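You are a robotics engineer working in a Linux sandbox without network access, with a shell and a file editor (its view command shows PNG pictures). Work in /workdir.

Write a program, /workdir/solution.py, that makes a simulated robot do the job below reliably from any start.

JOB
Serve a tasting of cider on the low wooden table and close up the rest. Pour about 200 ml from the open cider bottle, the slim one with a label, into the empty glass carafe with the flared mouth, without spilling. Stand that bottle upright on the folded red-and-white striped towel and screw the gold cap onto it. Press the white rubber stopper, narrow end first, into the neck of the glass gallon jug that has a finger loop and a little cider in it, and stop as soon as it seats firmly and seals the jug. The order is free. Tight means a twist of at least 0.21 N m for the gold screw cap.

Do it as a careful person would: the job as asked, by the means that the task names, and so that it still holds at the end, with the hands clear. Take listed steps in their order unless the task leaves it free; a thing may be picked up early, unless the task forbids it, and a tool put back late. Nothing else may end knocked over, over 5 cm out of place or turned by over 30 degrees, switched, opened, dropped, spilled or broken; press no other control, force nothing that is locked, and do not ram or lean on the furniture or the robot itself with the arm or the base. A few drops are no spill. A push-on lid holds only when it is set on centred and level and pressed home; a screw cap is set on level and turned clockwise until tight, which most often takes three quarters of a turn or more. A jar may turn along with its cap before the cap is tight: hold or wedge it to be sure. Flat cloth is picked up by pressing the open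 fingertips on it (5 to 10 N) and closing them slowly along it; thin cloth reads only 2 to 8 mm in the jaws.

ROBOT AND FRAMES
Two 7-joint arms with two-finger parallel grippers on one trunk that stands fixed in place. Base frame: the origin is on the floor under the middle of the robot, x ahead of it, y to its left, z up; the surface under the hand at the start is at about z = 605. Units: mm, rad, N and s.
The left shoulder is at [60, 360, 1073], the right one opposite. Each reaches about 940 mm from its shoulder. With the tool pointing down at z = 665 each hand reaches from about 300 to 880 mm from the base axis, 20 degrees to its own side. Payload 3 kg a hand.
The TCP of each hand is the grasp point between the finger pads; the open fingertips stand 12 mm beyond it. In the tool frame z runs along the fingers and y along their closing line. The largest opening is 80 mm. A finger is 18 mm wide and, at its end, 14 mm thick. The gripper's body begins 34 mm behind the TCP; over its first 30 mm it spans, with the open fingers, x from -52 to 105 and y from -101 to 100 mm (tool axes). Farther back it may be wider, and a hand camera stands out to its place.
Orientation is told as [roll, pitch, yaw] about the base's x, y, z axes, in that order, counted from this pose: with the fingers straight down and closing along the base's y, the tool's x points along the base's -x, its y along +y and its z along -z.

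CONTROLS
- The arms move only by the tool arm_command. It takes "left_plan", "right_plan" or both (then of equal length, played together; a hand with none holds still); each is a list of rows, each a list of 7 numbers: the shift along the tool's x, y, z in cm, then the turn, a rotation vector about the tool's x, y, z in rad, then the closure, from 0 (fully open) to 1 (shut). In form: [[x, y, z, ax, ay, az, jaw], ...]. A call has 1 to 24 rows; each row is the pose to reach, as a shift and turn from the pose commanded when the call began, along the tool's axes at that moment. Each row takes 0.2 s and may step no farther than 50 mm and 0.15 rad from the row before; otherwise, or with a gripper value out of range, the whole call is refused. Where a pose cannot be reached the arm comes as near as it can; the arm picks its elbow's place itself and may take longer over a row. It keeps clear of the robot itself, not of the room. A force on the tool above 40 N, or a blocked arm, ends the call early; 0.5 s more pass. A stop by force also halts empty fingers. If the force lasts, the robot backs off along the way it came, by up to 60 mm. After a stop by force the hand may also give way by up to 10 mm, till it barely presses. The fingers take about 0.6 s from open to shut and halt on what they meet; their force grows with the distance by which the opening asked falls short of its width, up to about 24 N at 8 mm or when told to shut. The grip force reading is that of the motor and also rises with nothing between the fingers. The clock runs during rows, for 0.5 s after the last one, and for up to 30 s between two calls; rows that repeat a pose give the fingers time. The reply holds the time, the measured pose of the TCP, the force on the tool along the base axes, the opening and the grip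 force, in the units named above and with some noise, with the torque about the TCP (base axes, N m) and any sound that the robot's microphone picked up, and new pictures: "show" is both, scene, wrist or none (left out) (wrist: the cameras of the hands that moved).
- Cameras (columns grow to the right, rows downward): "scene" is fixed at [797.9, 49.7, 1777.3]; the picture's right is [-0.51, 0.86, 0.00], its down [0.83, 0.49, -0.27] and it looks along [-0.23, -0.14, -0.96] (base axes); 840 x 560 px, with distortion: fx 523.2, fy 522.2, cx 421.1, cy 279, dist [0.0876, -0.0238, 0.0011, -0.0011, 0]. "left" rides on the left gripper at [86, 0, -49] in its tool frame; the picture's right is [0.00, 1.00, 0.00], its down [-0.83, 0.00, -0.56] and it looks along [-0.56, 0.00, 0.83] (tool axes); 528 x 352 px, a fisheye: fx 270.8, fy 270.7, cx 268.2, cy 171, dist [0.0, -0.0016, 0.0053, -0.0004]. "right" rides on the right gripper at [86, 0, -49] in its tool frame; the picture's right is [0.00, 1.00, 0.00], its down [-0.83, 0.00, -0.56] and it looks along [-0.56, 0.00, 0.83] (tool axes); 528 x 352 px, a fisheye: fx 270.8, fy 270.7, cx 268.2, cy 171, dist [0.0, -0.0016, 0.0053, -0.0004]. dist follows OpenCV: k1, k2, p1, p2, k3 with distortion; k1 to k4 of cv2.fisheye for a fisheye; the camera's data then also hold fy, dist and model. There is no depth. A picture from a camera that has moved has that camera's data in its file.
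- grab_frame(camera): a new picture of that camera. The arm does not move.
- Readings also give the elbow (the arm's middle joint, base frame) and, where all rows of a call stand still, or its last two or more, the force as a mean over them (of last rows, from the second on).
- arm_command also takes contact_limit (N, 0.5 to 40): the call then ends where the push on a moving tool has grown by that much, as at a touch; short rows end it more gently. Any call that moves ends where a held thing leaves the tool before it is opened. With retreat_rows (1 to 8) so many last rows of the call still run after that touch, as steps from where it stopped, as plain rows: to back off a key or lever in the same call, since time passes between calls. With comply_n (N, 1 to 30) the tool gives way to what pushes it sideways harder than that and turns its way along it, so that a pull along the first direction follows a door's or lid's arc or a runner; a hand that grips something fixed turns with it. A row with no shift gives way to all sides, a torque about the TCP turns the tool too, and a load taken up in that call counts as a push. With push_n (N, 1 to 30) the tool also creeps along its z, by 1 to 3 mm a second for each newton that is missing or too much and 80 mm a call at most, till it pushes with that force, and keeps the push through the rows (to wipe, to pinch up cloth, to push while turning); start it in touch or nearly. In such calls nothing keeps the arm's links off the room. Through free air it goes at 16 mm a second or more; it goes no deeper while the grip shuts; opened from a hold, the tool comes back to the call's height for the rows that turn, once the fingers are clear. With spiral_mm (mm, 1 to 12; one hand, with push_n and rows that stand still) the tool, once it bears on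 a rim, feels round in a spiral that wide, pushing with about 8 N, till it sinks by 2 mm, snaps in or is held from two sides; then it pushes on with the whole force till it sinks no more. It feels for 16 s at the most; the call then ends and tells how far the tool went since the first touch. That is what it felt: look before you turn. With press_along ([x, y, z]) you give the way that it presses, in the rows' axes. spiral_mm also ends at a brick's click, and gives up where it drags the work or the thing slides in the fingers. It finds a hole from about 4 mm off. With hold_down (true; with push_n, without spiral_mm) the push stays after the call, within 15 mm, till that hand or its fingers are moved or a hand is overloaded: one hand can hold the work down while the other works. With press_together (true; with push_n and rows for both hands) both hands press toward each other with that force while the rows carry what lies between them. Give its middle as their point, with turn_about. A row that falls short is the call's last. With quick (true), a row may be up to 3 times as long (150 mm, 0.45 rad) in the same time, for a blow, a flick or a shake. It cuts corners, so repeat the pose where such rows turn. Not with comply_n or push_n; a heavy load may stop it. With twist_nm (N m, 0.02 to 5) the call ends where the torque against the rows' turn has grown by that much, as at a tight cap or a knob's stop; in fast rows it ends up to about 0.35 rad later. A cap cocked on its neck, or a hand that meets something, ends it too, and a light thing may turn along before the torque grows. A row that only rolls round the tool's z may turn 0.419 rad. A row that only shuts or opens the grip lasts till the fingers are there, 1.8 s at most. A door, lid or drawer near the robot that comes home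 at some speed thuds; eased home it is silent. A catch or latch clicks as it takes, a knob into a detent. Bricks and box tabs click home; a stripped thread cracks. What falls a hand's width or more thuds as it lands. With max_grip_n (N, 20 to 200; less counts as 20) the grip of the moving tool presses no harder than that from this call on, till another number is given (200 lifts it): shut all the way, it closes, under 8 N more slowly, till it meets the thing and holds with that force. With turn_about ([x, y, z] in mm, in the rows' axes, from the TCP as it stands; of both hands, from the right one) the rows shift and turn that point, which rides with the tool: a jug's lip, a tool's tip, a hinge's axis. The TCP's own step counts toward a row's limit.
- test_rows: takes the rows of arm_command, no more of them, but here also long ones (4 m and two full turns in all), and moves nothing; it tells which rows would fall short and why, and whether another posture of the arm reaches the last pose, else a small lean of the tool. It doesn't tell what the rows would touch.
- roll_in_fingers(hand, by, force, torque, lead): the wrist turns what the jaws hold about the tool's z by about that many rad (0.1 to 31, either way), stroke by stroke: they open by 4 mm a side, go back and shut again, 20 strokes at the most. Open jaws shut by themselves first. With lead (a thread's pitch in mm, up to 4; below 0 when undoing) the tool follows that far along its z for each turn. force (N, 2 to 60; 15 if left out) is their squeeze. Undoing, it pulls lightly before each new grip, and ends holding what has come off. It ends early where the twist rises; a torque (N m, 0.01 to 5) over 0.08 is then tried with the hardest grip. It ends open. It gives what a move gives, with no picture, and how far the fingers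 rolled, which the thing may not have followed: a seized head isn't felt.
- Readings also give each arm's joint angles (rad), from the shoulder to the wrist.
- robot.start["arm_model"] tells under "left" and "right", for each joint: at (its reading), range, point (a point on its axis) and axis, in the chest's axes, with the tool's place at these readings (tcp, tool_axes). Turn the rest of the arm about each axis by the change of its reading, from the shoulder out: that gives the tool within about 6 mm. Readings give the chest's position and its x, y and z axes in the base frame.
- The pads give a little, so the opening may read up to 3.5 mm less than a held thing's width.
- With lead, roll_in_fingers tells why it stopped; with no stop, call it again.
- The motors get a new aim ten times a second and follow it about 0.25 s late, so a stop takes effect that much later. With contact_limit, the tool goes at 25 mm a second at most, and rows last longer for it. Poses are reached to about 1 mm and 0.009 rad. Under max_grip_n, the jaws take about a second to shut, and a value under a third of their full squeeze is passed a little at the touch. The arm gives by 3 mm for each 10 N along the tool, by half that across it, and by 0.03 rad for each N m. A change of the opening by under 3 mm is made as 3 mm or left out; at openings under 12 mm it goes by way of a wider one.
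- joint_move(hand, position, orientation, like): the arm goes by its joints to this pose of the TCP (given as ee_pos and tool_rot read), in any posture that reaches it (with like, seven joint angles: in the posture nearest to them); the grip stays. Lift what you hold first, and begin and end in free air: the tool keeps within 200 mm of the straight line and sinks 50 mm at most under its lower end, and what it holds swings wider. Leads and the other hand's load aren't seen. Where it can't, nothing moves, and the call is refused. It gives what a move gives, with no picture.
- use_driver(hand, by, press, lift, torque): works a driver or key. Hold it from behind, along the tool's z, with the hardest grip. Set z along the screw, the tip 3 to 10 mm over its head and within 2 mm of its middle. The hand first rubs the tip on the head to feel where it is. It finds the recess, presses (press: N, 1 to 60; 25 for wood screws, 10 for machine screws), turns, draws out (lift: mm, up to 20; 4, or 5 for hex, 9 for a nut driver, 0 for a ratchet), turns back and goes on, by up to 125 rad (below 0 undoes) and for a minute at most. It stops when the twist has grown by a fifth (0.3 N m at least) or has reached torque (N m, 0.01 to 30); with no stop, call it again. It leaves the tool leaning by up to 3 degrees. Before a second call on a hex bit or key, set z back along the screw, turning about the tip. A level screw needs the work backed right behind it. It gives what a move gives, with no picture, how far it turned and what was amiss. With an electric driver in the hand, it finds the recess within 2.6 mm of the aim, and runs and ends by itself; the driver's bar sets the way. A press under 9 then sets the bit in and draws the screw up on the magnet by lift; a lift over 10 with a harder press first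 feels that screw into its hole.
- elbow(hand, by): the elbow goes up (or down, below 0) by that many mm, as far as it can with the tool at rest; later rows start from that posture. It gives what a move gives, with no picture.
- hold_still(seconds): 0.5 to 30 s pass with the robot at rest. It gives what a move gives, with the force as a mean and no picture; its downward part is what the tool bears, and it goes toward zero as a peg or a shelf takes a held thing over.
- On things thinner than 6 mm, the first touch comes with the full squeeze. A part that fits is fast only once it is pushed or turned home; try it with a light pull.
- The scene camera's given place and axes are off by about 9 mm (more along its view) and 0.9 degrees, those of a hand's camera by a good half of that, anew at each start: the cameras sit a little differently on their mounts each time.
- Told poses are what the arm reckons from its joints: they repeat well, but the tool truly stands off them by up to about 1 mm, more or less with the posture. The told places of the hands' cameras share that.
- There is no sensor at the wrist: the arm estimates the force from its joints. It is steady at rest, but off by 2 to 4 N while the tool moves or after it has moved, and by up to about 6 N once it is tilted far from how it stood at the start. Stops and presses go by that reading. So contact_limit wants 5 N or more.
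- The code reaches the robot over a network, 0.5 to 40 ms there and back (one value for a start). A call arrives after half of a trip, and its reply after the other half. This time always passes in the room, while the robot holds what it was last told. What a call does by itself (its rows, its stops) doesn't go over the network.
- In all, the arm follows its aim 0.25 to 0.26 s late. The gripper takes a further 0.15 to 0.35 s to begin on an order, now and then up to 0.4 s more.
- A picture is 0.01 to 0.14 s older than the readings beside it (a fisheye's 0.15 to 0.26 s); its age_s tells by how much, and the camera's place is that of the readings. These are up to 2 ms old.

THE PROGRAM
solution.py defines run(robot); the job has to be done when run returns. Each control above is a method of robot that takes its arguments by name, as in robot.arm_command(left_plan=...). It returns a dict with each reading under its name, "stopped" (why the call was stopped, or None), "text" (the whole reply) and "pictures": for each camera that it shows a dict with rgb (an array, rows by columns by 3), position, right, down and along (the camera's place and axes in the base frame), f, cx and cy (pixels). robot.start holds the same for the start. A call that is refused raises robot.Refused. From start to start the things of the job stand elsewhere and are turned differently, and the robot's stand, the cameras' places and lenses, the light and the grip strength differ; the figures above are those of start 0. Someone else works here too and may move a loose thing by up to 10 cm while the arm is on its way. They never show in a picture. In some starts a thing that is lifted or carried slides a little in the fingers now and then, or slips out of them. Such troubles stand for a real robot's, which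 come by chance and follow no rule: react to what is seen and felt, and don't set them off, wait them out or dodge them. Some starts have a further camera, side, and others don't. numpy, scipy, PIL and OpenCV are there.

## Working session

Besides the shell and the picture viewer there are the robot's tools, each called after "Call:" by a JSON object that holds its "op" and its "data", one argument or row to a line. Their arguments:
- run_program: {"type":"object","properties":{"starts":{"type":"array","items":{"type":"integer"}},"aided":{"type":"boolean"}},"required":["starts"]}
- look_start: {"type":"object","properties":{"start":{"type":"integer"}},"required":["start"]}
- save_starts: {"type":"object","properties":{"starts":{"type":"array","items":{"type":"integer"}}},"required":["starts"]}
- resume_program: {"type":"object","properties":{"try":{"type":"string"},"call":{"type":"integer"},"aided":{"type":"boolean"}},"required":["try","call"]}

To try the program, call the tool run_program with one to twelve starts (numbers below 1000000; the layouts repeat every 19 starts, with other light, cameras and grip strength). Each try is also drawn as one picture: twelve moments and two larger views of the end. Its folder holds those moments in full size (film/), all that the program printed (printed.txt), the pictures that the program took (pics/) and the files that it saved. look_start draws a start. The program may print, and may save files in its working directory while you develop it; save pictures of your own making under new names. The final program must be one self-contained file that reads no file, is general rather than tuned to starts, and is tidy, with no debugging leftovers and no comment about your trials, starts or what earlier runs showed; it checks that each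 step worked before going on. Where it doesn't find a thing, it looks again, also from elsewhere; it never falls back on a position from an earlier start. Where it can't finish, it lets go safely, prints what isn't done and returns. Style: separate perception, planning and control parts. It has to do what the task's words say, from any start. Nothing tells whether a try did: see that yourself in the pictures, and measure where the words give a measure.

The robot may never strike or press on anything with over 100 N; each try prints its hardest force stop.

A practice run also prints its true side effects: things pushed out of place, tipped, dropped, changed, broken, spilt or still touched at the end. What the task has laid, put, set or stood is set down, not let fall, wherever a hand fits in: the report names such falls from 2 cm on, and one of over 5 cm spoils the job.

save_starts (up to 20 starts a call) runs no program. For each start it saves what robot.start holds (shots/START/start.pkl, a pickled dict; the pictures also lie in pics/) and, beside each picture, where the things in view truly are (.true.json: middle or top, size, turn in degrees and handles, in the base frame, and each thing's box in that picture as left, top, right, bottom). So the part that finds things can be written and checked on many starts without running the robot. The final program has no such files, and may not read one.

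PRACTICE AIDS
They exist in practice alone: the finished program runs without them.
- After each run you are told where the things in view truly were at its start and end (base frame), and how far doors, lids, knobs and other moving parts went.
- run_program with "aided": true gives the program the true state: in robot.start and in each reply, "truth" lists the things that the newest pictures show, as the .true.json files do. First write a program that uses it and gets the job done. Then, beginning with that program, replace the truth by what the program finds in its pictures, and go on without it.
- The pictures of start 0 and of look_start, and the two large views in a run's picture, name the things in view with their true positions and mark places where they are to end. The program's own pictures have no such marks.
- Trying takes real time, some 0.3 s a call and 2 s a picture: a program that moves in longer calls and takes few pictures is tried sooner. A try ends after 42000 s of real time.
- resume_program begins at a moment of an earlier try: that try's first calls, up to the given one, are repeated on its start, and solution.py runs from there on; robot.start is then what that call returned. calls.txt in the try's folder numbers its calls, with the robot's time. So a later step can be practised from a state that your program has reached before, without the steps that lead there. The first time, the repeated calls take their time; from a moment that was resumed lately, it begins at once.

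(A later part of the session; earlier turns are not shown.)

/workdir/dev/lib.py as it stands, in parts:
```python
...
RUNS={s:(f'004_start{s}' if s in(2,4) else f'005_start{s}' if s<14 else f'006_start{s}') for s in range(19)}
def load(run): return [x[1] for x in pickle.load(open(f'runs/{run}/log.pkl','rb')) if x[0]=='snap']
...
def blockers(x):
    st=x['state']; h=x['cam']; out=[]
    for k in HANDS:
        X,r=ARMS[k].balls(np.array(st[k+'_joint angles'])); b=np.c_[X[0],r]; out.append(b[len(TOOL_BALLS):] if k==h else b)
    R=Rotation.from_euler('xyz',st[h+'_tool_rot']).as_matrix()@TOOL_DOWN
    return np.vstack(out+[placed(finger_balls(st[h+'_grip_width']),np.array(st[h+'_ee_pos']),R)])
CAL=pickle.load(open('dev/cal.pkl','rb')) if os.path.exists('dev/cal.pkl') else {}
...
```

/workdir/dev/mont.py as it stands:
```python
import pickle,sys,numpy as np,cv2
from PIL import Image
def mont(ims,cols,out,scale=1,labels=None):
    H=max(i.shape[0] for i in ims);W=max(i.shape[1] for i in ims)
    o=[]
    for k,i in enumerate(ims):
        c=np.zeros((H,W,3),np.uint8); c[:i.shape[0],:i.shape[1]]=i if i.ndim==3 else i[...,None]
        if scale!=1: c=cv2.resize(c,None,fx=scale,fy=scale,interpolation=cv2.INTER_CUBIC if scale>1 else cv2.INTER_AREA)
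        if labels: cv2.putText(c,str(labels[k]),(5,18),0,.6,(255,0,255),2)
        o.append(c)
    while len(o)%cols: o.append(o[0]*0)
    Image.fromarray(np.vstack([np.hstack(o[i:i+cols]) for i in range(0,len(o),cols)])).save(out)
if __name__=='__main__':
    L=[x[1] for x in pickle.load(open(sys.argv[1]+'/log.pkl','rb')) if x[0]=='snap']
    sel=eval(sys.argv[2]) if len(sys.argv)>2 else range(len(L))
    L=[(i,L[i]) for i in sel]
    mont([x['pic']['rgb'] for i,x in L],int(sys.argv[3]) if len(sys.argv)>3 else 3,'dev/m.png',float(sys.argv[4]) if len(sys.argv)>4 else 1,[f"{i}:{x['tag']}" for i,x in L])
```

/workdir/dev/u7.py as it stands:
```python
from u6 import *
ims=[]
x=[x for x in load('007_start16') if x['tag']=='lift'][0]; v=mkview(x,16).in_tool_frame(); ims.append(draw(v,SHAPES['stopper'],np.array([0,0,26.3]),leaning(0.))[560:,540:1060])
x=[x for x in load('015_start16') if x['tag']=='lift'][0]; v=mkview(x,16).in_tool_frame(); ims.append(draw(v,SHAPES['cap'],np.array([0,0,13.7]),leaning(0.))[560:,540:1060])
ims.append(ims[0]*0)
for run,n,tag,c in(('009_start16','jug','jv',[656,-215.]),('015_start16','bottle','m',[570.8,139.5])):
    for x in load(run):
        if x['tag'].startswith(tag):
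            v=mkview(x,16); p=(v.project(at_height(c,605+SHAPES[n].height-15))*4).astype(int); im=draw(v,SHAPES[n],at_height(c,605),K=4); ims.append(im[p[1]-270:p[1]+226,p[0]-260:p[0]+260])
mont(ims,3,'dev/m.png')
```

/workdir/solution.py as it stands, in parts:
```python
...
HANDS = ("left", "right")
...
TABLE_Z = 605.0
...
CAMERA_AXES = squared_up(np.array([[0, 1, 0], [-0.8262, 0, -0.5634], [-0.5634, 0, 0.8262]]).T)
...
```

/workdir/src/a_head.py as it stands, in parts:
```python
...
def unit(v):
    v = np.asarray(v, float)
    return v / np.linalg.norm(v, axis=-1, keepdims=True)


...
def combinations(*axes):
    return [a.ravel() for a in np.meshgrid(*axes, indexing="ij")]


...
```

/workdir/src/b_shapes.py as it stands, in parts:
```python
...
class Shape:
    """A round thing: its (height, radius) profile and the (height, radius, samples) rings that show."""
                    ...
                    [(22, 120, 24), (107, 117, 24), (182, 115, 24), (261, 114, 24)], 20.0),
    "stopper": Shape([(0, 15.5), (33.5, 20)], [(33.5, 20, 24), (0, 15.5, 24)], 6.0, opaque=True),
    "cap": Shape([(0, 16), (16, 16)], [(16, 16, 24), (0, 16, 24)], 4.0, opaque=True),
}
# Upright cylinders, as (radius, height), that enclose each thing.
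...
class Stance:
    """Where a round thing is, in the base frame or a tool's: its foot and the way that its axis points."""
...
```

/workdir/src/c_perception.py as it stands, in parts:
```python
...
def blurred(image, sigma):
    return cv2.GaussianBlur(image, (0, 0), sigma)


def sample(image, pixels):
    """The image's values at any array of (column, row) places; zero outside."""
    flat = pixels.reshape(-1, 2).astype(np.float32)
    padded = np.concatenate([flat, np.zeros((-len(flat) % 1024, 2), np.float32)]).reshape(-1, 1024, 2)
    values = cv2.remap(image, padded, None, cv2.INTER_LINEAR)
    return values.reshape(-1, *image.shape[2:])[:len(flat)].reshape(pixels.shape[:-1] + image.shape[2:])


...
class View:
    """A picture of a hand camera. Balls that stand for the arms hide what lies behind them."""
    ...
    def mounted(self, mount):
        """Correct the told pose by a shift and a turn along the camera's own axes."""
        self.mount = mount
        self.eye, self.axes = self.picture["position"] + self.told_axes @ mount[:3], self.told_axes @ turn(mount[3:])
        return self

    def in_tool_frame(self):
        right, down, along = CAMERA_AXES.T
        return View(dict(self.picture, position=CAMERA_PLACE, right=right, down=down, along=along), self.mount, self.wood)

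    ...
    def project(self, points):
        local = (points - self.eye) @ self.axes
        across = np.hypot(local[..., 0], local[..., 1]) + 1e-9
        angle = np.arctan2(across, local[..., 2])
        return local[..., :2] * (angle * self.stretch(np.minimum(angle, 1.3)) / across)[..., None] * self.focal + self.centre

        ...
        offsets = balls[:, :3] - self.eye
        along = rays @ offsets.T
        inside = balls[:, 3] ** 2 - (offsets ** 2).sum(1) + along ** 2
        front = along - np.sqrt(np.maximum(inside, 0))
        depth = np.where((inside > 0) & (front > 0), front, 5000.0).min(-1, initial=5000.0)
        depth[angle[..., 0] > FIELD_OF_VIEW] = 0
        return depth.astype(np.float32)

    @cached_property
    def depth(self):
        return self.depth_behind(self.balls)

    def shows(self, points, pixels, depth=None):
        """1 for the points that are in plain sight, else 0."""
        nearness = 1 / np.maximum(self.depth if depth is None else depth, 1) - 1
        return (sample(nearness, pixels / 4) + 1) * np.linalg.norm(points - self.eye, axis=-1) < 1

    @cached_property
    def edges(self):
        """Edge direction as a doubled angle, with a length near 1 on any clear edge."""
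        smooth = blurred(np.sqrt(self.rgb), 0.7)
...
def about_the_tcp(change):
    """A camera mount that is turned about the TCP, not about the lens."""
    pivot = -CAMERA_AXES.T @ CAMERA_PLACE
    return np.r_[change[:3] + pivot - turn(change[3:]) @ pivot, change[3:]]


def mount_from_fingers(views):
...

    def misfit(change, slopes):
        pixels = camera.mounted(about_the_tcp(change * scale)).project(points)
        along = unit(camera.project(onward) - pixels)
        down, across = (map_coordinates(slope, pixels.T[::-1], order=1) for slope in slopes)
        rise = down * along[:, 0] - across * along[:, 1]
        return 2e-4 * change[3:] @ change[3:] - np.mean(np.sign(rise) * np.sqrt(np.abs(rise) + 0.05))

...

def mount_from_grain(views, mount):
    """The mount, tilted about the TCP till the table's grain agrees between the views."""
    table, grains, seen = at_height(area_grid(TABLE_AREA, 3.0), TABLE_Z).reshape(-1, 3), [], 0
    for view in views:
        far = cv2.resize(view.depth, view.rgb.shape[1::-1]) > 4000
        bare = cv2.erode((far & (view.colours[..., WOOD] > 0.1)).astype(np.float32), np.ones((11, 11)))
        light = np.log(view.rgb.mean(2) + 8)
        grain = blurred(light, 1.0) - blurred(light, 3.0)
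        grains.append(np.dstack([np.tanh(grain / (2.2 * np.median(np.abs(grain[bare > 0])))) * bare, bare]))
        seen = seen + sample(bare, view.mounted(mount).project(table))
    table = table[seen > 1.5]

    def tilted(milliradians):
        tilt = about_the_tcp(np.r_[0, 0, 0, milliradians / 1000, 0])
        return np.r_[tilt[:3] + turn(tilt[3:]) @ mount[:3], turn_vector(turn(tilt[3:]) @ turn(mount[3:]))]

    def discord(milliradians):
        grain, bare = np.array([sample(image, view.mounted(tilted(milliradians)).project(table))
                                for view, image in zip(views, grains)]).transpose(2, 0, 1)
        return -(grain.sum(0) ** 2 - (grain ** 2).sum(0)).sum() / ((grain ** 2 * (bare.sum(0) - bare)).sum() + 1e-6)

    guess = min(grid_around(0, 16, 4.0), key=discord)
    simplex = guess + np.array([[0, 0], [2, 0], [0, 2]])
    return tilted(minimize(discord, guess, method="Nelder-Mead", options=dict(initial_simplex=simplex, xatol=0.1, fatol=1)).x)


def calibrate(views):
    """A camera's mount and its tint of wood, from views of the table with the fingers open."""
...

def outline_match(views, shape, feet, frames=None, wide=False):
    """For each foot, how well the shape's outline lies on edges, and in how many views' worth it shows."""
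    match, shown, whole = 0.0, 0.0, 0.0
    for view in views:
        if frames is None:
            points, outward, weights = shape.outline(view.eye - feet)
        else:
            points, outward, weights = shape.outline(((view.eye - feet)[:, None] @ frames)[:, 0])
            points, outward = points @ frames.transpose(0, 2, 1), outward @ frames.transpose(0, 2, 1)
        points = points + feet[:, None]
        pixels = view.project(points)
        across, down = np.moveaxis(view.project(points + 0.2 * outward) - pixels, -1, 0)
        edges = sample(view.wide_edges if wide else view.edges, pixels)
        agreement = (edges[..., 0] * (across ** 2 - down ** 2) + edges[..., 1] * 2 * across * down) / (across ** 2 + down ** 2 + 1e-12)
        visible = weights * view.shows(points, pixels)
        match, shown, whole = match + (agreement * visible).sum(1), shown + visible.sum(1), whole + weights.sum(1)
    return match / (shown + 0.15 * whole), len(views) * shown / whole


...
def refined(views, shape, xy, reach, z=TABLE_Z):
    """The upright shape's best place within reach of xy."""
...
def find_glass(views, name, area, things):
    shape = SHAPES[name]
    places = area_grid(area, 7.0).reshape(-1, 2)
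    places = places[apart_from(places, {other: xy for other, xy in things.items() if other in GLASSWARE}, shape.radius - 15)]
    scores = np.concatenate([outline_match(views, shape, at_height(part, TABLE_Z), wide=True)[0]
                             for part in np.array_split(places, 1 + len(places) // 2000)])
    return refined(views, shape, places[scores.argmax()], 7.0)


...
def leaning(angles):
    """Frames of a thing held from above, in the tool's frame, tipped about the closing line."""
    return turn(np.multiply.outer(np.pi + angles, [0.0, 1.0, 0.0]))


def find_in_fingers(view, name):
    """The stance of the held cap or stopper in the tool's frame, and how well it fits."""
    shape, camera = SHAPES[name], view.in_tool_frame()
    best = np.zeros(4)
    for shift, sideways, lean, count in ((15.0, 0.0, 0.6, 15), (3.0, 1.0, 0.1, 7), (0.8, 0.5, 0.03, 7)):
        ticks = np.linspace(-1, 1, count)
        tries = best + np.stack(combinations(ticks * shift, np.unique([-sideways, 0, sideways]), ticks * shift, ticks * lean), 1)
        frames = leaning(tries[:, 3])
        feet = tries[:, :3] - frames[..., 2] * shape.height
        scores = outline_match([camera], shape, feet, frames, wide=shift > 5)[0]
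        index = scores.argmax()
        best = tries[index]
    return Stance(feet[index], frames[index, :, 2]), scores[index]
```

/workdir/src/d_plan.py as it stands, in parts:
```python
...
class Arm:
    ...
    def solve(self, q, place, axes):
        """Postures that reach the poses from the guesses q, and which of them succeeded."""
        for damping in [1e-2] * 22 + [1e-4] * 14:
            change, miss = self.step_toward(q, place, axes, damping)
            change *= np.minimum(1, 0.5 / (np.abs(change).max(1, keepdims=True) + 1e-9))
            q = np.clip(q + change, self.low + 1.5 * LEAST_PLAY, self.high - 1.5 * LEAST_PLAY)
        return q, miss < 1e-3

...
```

View /workdir/dev/m.png

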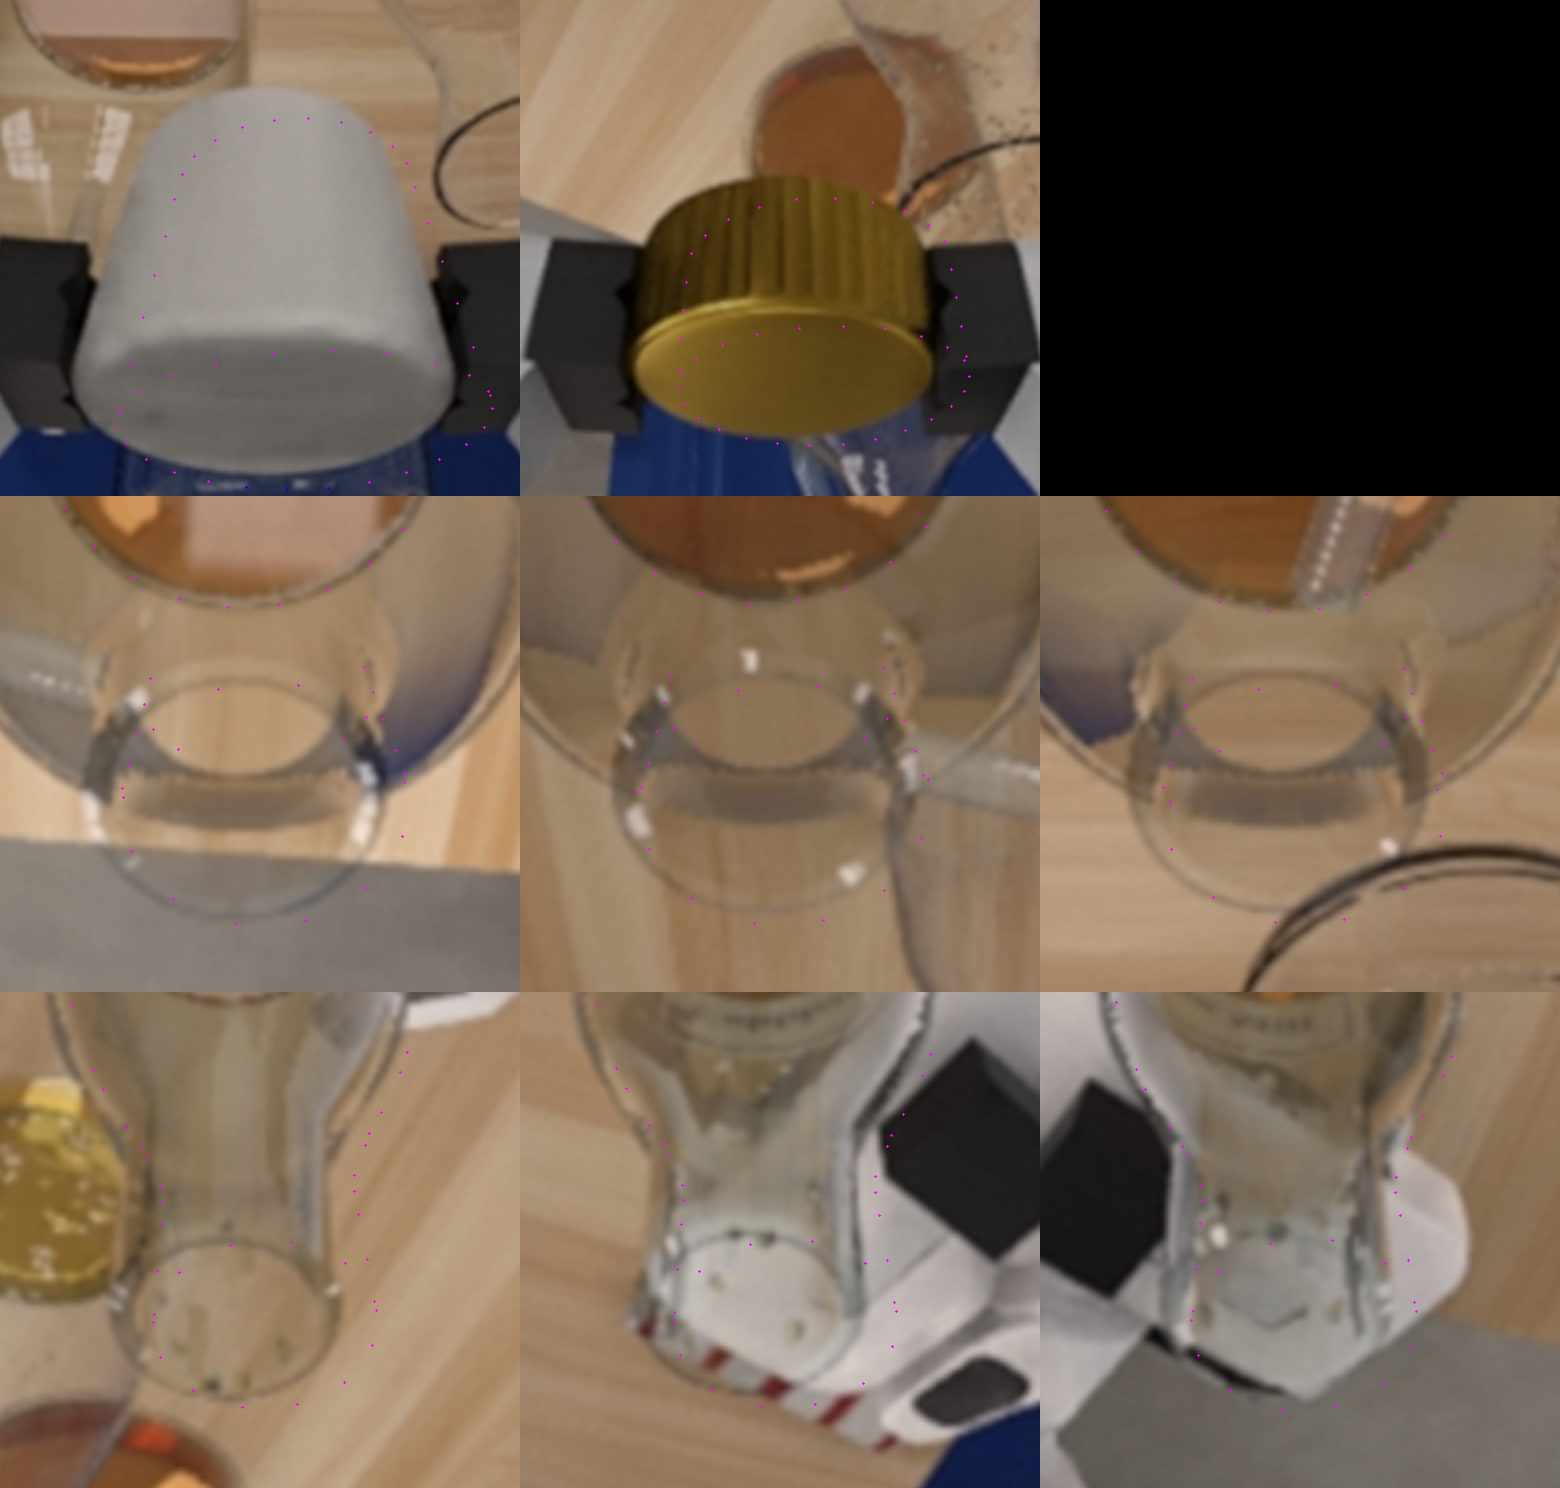

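```bash
cd /workdir && cat > dev/u8.py <<'E'
from lib import *
for k,(m,w) in CAL.items(): print(k,m*[1,1,1,1e3,1e3,1e3])
def fd(rgb,pic,m):
    v=View(pic,m).in_tool_frame(); im=cv2.resize(rgb,None,fx=3,fy=3,interpolation=cv2.INTER_CUBIC)
    for e in np.concatenate([FINGER_EDGES,FINGER_EDGES*[1,-1,1]]):
        for p in v.project(e[0]+(e[1]-e[0])*np.linspace(0,1,8)[:,None]): cv2.circle(im,tuple(np.round((p+.5)*3-.5).astype(int)),1,(255,0,255),-1)
    return im[660:]
X=[x for x in load(RUNS[16]) if x['cam']=='right']; y=load('015_start16')[0]
mont([fd(np.mean([x['pic']['rgb'] for x in X],0).astype(np.uint8),X[0]['pic'],CAL[16,'right'][0]),fd(y['pic']['rgb'],y['pic'],CAL[16,'right'][0])],1,'dev/m.png')
E
python3 dev/u8.py
```

```text
(0, 'left') [ 1.26  0.62 -6.5  -1.32  3.86  1.53]
(0, 'right') [ 3.3   2.85 -2.42  9.89 16.5  -1.42]
(1, 'left') [ 1.02 -1.12  2.89  0.69 -2.62 -5.63]
(1, 'right') [ 0.88 -6.27  5.12  0.77  1.35  3.05]
(2, 'left') [-5.06 -3.14 -1.83 -2.32  2.98  5.19]
(2, 'right') [ 1.92 -1.99 -0.98 -8.7   1.48  0.65]
(3, 'left') [-0.75  1.56  7.81 14.99  2.    2.29]
(3, 'right') [ 6.29  0.74 -3.75 -0.48  5.   -3.87]
(4, 'left') [-1.59  5.48  7.58  1.34 -1.31 -0.78]
(4, 'right') [-2.97  3.73  7.49  9.84  7.86 -9.67]
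(5, 'left') [5.11 4.48 7.34 2.03 6.21 5.04]
(5, 'right') [-0.22  1.95 -4.9   2.2   2.57  2.17]
(6, 'left') [-2.65  3.5  -3.26  1.47  6.52  1.32]
(6, 'right') [-3.64  4.    8.62 -6.72 -1.08 -1.33]
(7, 'left') [ 2.41 -2.85 -0.77  9.41 -2.91 -3.6 ]
(7, 'right') [ 0.97  6.08 -4.34 14.9  11.65  6.43]
(8, 'left') [-1.04 -0.33 -0.28 -3.68  2.83 -1.37]
(8, 'right') [ 3.22  4.01 -0.79 -2.09 -1.2   3.15]
(9, 'left') [ 4.05  3.04  4.47 -4.25  1.27  1.56]
(9, 'right') [-6.41  3.32  4.35  7.71 -4.66 -4.09]
(10, 'left') [ 2.67  2.48  6.52 -0.83  0.24 -3.  ]
(10, 'right') [ 1.5   2.58  9.26 -3.45  2.8  -9.15]
(11, 'left') [ 1.26 -0.23 -4.08 -2.27 -0.91  5.  ]
(11, 'right') [-0.15  1.45  5.65 -5.89 -2.21 -5.23]
(12, 'left') [-3.72  4.39  3.22  3.47  7.03 -0.58]
(12, 'right') [-2.49  2.12  7.76 -9.54  7.19 -7.98]
(13, 'left') [ 2.96  1.49 -0.46  4.74  0.    2.53]
(13, 'right') [-0.65  2.11 -7.51  2.79 10.59  4.88]
(14, 'left') [-8.1  -0.24 12.36 -4.22  3.3  11.26]
(14, 'right') [ 2.76 -3.73 -7.62 -3.   -8.46 -4.29]
(15, 'left') [ 2.07  0.72  0.41  2.8  -4.54 -8.13]
(15, 'right') [-4.1   1.9  -0.33 -0.36  3.37  8.1 ]
(16, 'left') [-0.57  1.6   3.84  4.05  2.14  2.75]
(16, 'right') [-4.93 -2.71  5.53  3.44 10.8   2.64]
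(17, 'left') [ 5.94  3.55  2.53 -9.97  4.57  0.37]
(17, 'right') [ 0.06  0.65  4.63  0.27 -9.61 -2.45]
(18, 'left') [ 0.36  1.9   5.9   1.95 -0.38 -3.94]
(18, 'right') [ 0.61  1.22 -3.61  3.2   0.6  -8.98]
```

View /workdir/dev/m.png

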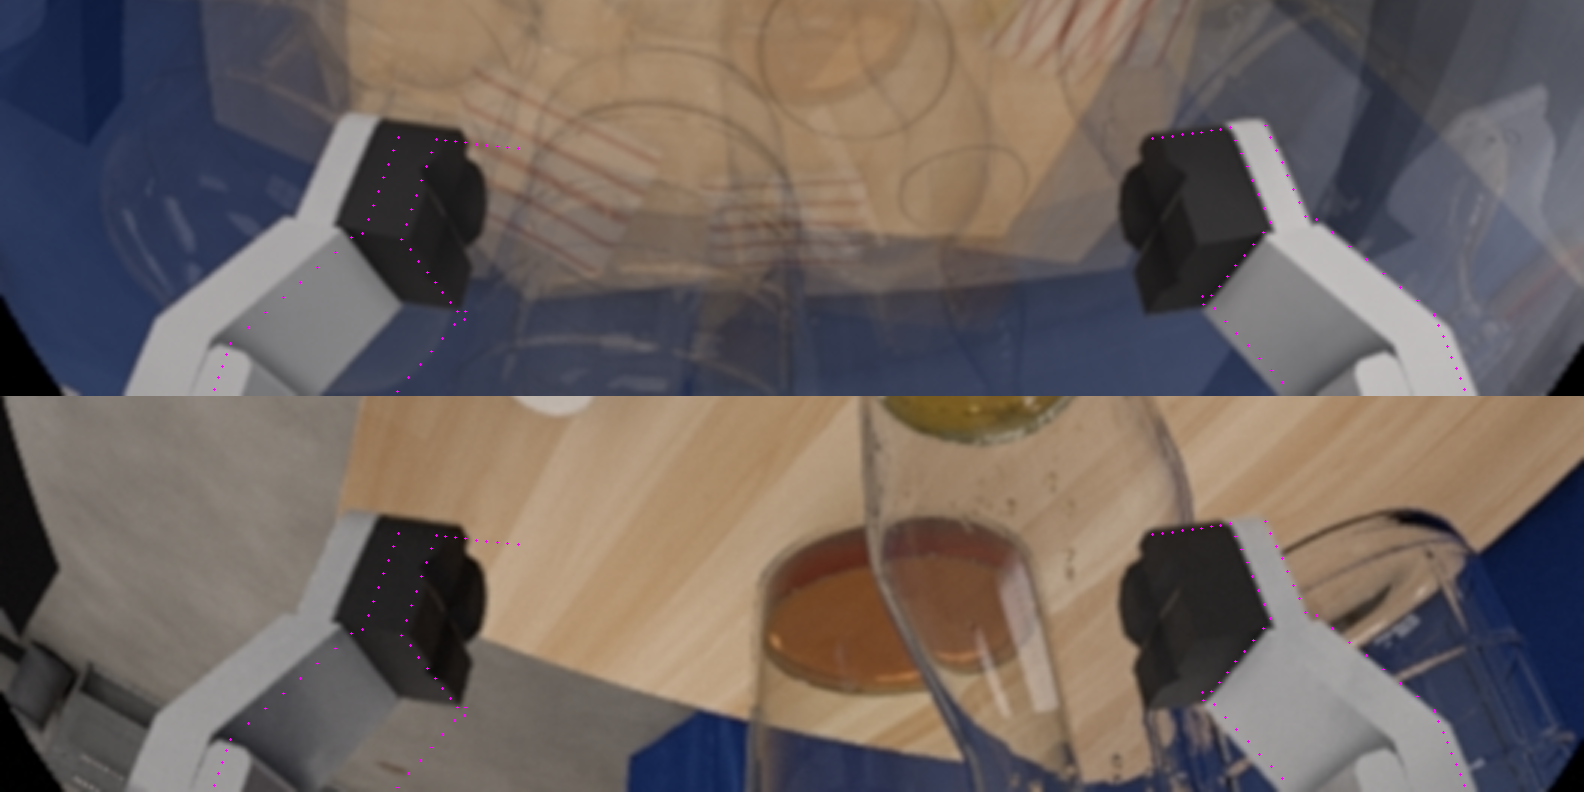

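```bash
cd /workdir && python3 - <<'E'
p='src/c_perception.py'; s=open(p).read()
a=s.index('    def misfit(change, slopes):'); b=s.index('def mount_from_grain')
s=s[:a]+'''    def misfit(change, slopes, shifts=np.zeros(3)):
        camera.mounted(about_the_tcp(change * scale))
        moved = (shifts @ CAMERA_AXES.T)[..., None, :]
        pixels = camera.project(points - moved)
        along = unit(camera.project(onward - moved) - pixels)
        down, across = (map_coordinates(slope, np.moveaxis(pixels, -1, 0)[::-1], order=1) for slope in slopes)
        rise = down * along[..., 0] - across * along[..., 1]
        fingers = (np.sign(rise) * np.sqrt(np.abs(rise) + 0.05)).reshape(*rise.shape[:-1], 2, -1).mean(-1)
        return 2e-4 * change[3:] @ change[3:] - fingers.mean(-1) + 0.25 * np.ptp(fingers, axis=-1)

    slopes = {sigma: np.gradient(blurred(whiteness, sigma)) for sigma in (3, 2, 0.9)}
    shifts = np.stack(combinations(np.arange(-15, 15.1, 1.25), np.arange(-15, 15.1, 1.25), np.arange(-24, 25, 3.0)), 1)
    fits = []
    for shift in shifts[np.argsort(misfit(np.zeros(6), slopes[3], shifts))[:3]]:
        change = np.r_[shift, 0, 0, 0]
        for sigma in (2, 0.9):
            change = minimize(misfit, change, (slopes[sigma],), "Powell", options=dict(xtol=1e-2, ftol=1e-5)).x
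        fits.append(change)
    return about_the_tcp(min(fits, key=lambda fit: misfit(fit, slopes[0.9])) * scale)


'''+s[b:]
open(p,'w').write(s)
E
cat > dev/u1.py <<'E'
from lib import *
C={}
for s in range(19):
    for h in HANDS:
        V=[View(x['pic'],balls=blockers(x)) for x in load(RUNS[s]) if x['cam']==h and x['tag'].startswith('sv')]
        t=time.time(); C[s,h]=calibrate(V); d=(C[s,h][0]-CAL[s,h][0])*[1,1,1,1e3,1e3,1e3]
        if abs(d[:3]).max()>.3: print(s,h,C[s,h][0]*[1,1,1,1e3,1e3,1e3],d,round(time.time()-t,1),flush=True)
pickle.dump(C,open('dev/cal.pkl','wb'))
A=np.array([c[0] for c in C.values()])*[1,1,1,1e3,1e3,1e3]; print(A.mean(0),A.std(0))
E
python3 dev/u1.py; python3 dev/u7.py
```

```text
1 right [ 0.42 -6.25  5.07  1.01  2.29 -0.33] [-0.45  0.03 -0.05  0.24  0.93 -3.39] 2.7
16 right [-0.27  1.57 11.56 11.26  4.22 -6.83] [ 4.65  4.27  6.03  7.82 -6.58 -9.46] 2.6
[ 0.13  1.46  2.    1.09  2.12 -0.89] [3.2  2.57 5.35 6.07 5.08 5.1 ]
```

View /workdir/dev/m.png

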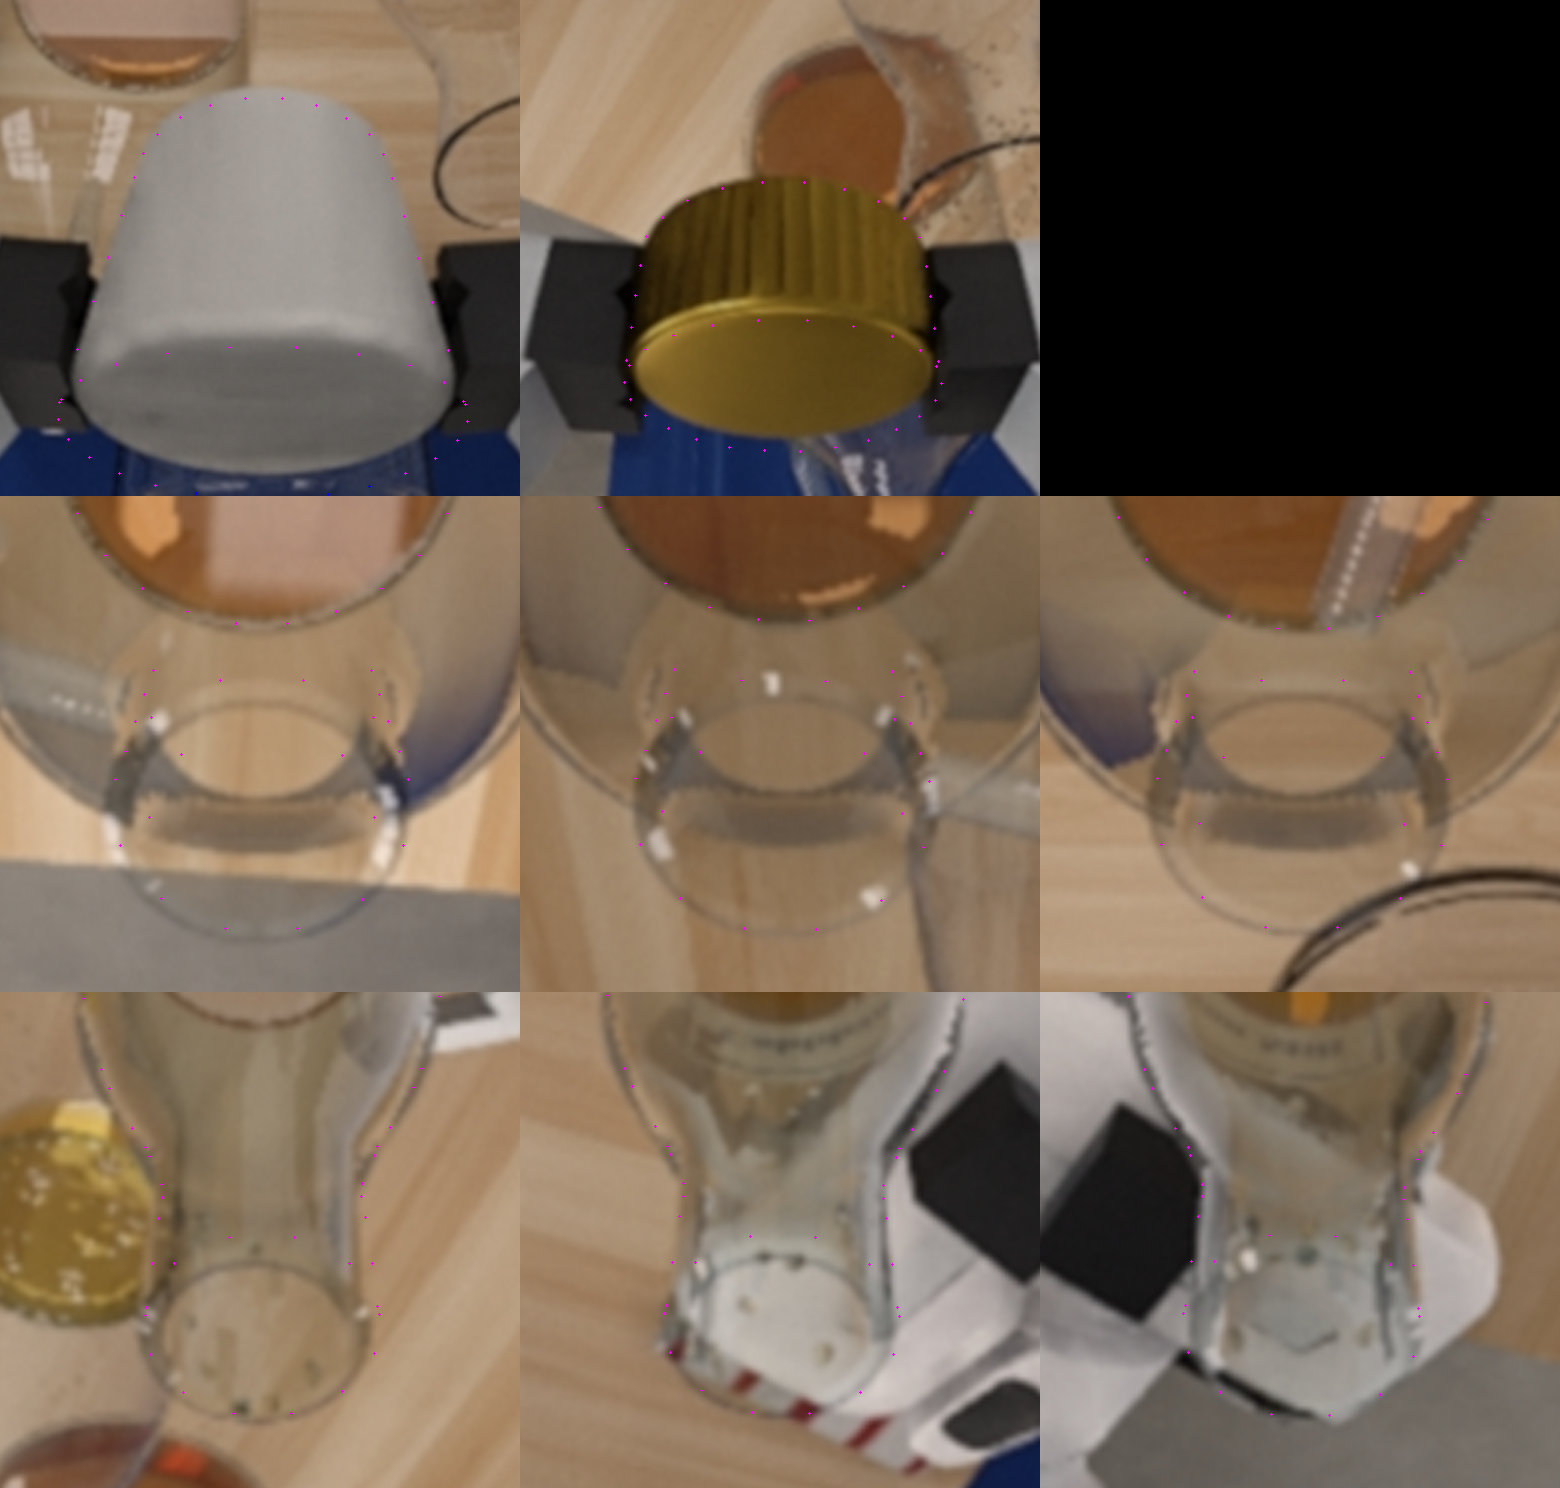

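```bash
cd /workdir && python3 - <<'E'
p='src/c_perception.py'; s=open(p).read()
s=s.replace('''    @cached_property
    def wide_edges(self):
        return blurred(self.edges, 1.5)

''','')
s=s.replace('frames=None, wide=False):','frames=None, blur=0.0):').replace('sample(view.wide_edges if wide else view.edges, pixels)','sample(blurred(view.edges, blur) if blur else view.edges, pixels)').replace('wide=True','blur=1.5')
a=s.index('    best = np.zeros(4)'); b=s.index('    return Stance(feet[index]')
s=s[:a]+'''    best = np.zeros(3)
    for shift, lean, count, blur in ((15.0, 0.7, 21, 3.0), (3.0, 0.12, 9, 1.2), (0.8, 0.04, 7, 0.0)):
        ticks = np.linspace(-1, 1, count)
        tries = best + np.stack(combinations(ticks * shift, ticks * shift, ticks * lean), 1)
        frames = leaning(tries[:, 2])
        feet = np.insert(tries[:, :2], 1, 0.0, axis=1) - frames[..., 2] * shape.height
        scores = outline_match([camera], shape, feet, frames, blur)[0]
        index = scores.argmax()
        best = tries[index]
'''+s[b:]
s+='''def crossed_bearings(views, shape, xy, z=TABLE_Z):
    """Where the lines of sight to an upright shape cross, which small faults of the shape do not shift."""
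    sightings = [refined([view], shape, xy, 9.0, z) for view in views]
    points = np.array([sighting.xy for sighting in sightings])
    along = unit(points - [view.eye[:2] for view in views])
    weights = np.array([max(sighting.score, 0.01) ** 2 for sighting in sightings])[:, None, None]
    trust = weights * (np.eye(2) - 0.95 * along[:, :, None] * along[:, None, :])
    return np.linalg.solve(trust.sum(0), (trust @ points[..., None]).sum(0))[:, 0]


'''
open(p,'w').write(s)
p='src/b_shapes.py'; s=open(p).read()
s=s.replace('''Shape([(0, 15.5), (33.5, 20)], [(33.5, 20, 24), (0, 15.5, 24)], 6.0, opaque=True)''','''Shape([(0, 15.5), (32.5, 19.7)], [(32.5, 19.2, 32), (0, 15.3, 32)], 4.0, opaque=True)''')
s=s.replace('''Shape([(0, 16), (16, 16)], [(16, 16, 24), (0, 16, 24)], 4.0, opaque=True),
}''','''Shape([(0, 16), (15.5, 16)], [(15.5, 15.6, 32), (0, 16, 32)], 4.0, opaque=True),
}
MOUTHS = {
    "bottle": Shape([(215, 22.5), (240, 14.5), (250, 12.5), (280, 12.5)], [(280, 12.3, 24)], 5.0),
    "jug": Shape([(285, 20.5), (305, 22)], [(305, 20.5, 32)], 5.0),
}''')
open(p,'w').write(s)
E
sed -i 's/print(n,refined(V,sh.*/print(n,c,crossed_bearings(V,MOUTHS[n],np.array(c)+3),[(refined([v],MOUTHS[n],np.array(c)+3,9)) for v in V])/' dev/u6.py; python3 dev/u6.py
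```

```text
007_start16 g1 [430.1, -129.9, 631.7] [-1.02  0.   29.98] [-0.48  0.   -2.52] 1.0 0.7 0.36
007_start16 g2 [430.4, -130.3, 631.3] [-1.13  0.   29.71] [-0.7   0.   -2.78] 0.8 0.67 0.29
007_start16 lift [430.0, -131.1, 1000.1] [-0.2   0.   28.72] [-1.5   0.   -3.75] -2.3 0.65 0.26
007_start16 j1 [655.8, -215.4, 1000.1] [-0.2   0.   28.72] [-1.5   0.   -3.75] -2.3 0.73 0.26
007_start16 j2 [655.1, -216.3, 950.4] [-0.47  0.   28.72] [-1.77  0.   -3.75] -2.3 0.72 0.26
007_start16 touch [654.7, -216.2, 936.1] [-0.03  0.   28.7 ] [-1.77  0.   -3.75] -3.1 0.73 0.27
009_start16 jv [656.0, -215.5, 999.3] [ 0.07  0.   30.71] [-1.23  0.   -1.77] -2.3 0.48 0.26
009_start16 jv [655.7, -215.1, 999.1] [-1.29  0.   31.48] [-0.75  0.   -1.02] 1.0 0.45 0.27
009_start16 jv [656.3, -214.9, 1000.9] [-0.46  0.   31.21] [-2.3   0.   -1.23] -3.2 0.67 0.3
009_start16 tr [656.0, -214.7, 926.9] [-0.03  0.   30.95] [-1.77  0.   -1.5 ] -3.1 0.69 0.27
009_start16 tr [656.0, -215.1, 925.2] [-0.09  0.   30.7 ] [-1.5   0.   -1.77] -2.5 0.7 0.27
015_start16 grip [450.0, 29.9, 618.7] [-1.36  0.   15.97] [-1.98  0.    0.48] -2.3 0.74 0.25
015_start16 lift [450.0, 28.8, 959.9] [-3.4   0.   16.77] [-2.78  0.    1.28] 2.3 0.69 0.23
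015_start16 m1.5 [570.3, 140.2, 939.9] [-1.04  0.   15.44] [-1.45  0.   -0.05] -1.5 0.73 0.24
015_start16 m0 [570.0, 139.9, 940.0] [-2.3   0.   15.98] [-2.25  0.    0.48] 0.2 0.78 0.24
015_start16 m-1.5 [569.5, 139.6, 939.2] [-3.4   0.   16.99] [-2.73  0.    1.5 ] 2.5 0.76 0.23
jug [656, -215.0] [ 655.17 -216.16] [Sighting(xy=array([ 654.64, -217.14]), score=np.float64(0.3187761041964084), shown=np.float64(1.0)), Sighting(xy=array([ 656.14, -216.89]), score=np.float64(0.2079674506267808), shown=np.float64(1.0)), Sighting(xy=array([ 656.43, -216.11]), score=np.float64(0.47744977657007887), shown=np.float64(1.0))]
bottle [571, 139.3] [571.08 139.75] [Sighting(xy=array([571.68, 138.19]), score=np.float64(0.40997368127517575), shown=np.float64(1.0)), Sighting(xy=array([567.57, 138.69]), score=np.float64(0.42379088004352855), shown=np.float64(1.0)), Sighting(xy=array([571.68, 138.44]), score=np.float64(0.472763253057894), shown=np.float64(1.0))]
```

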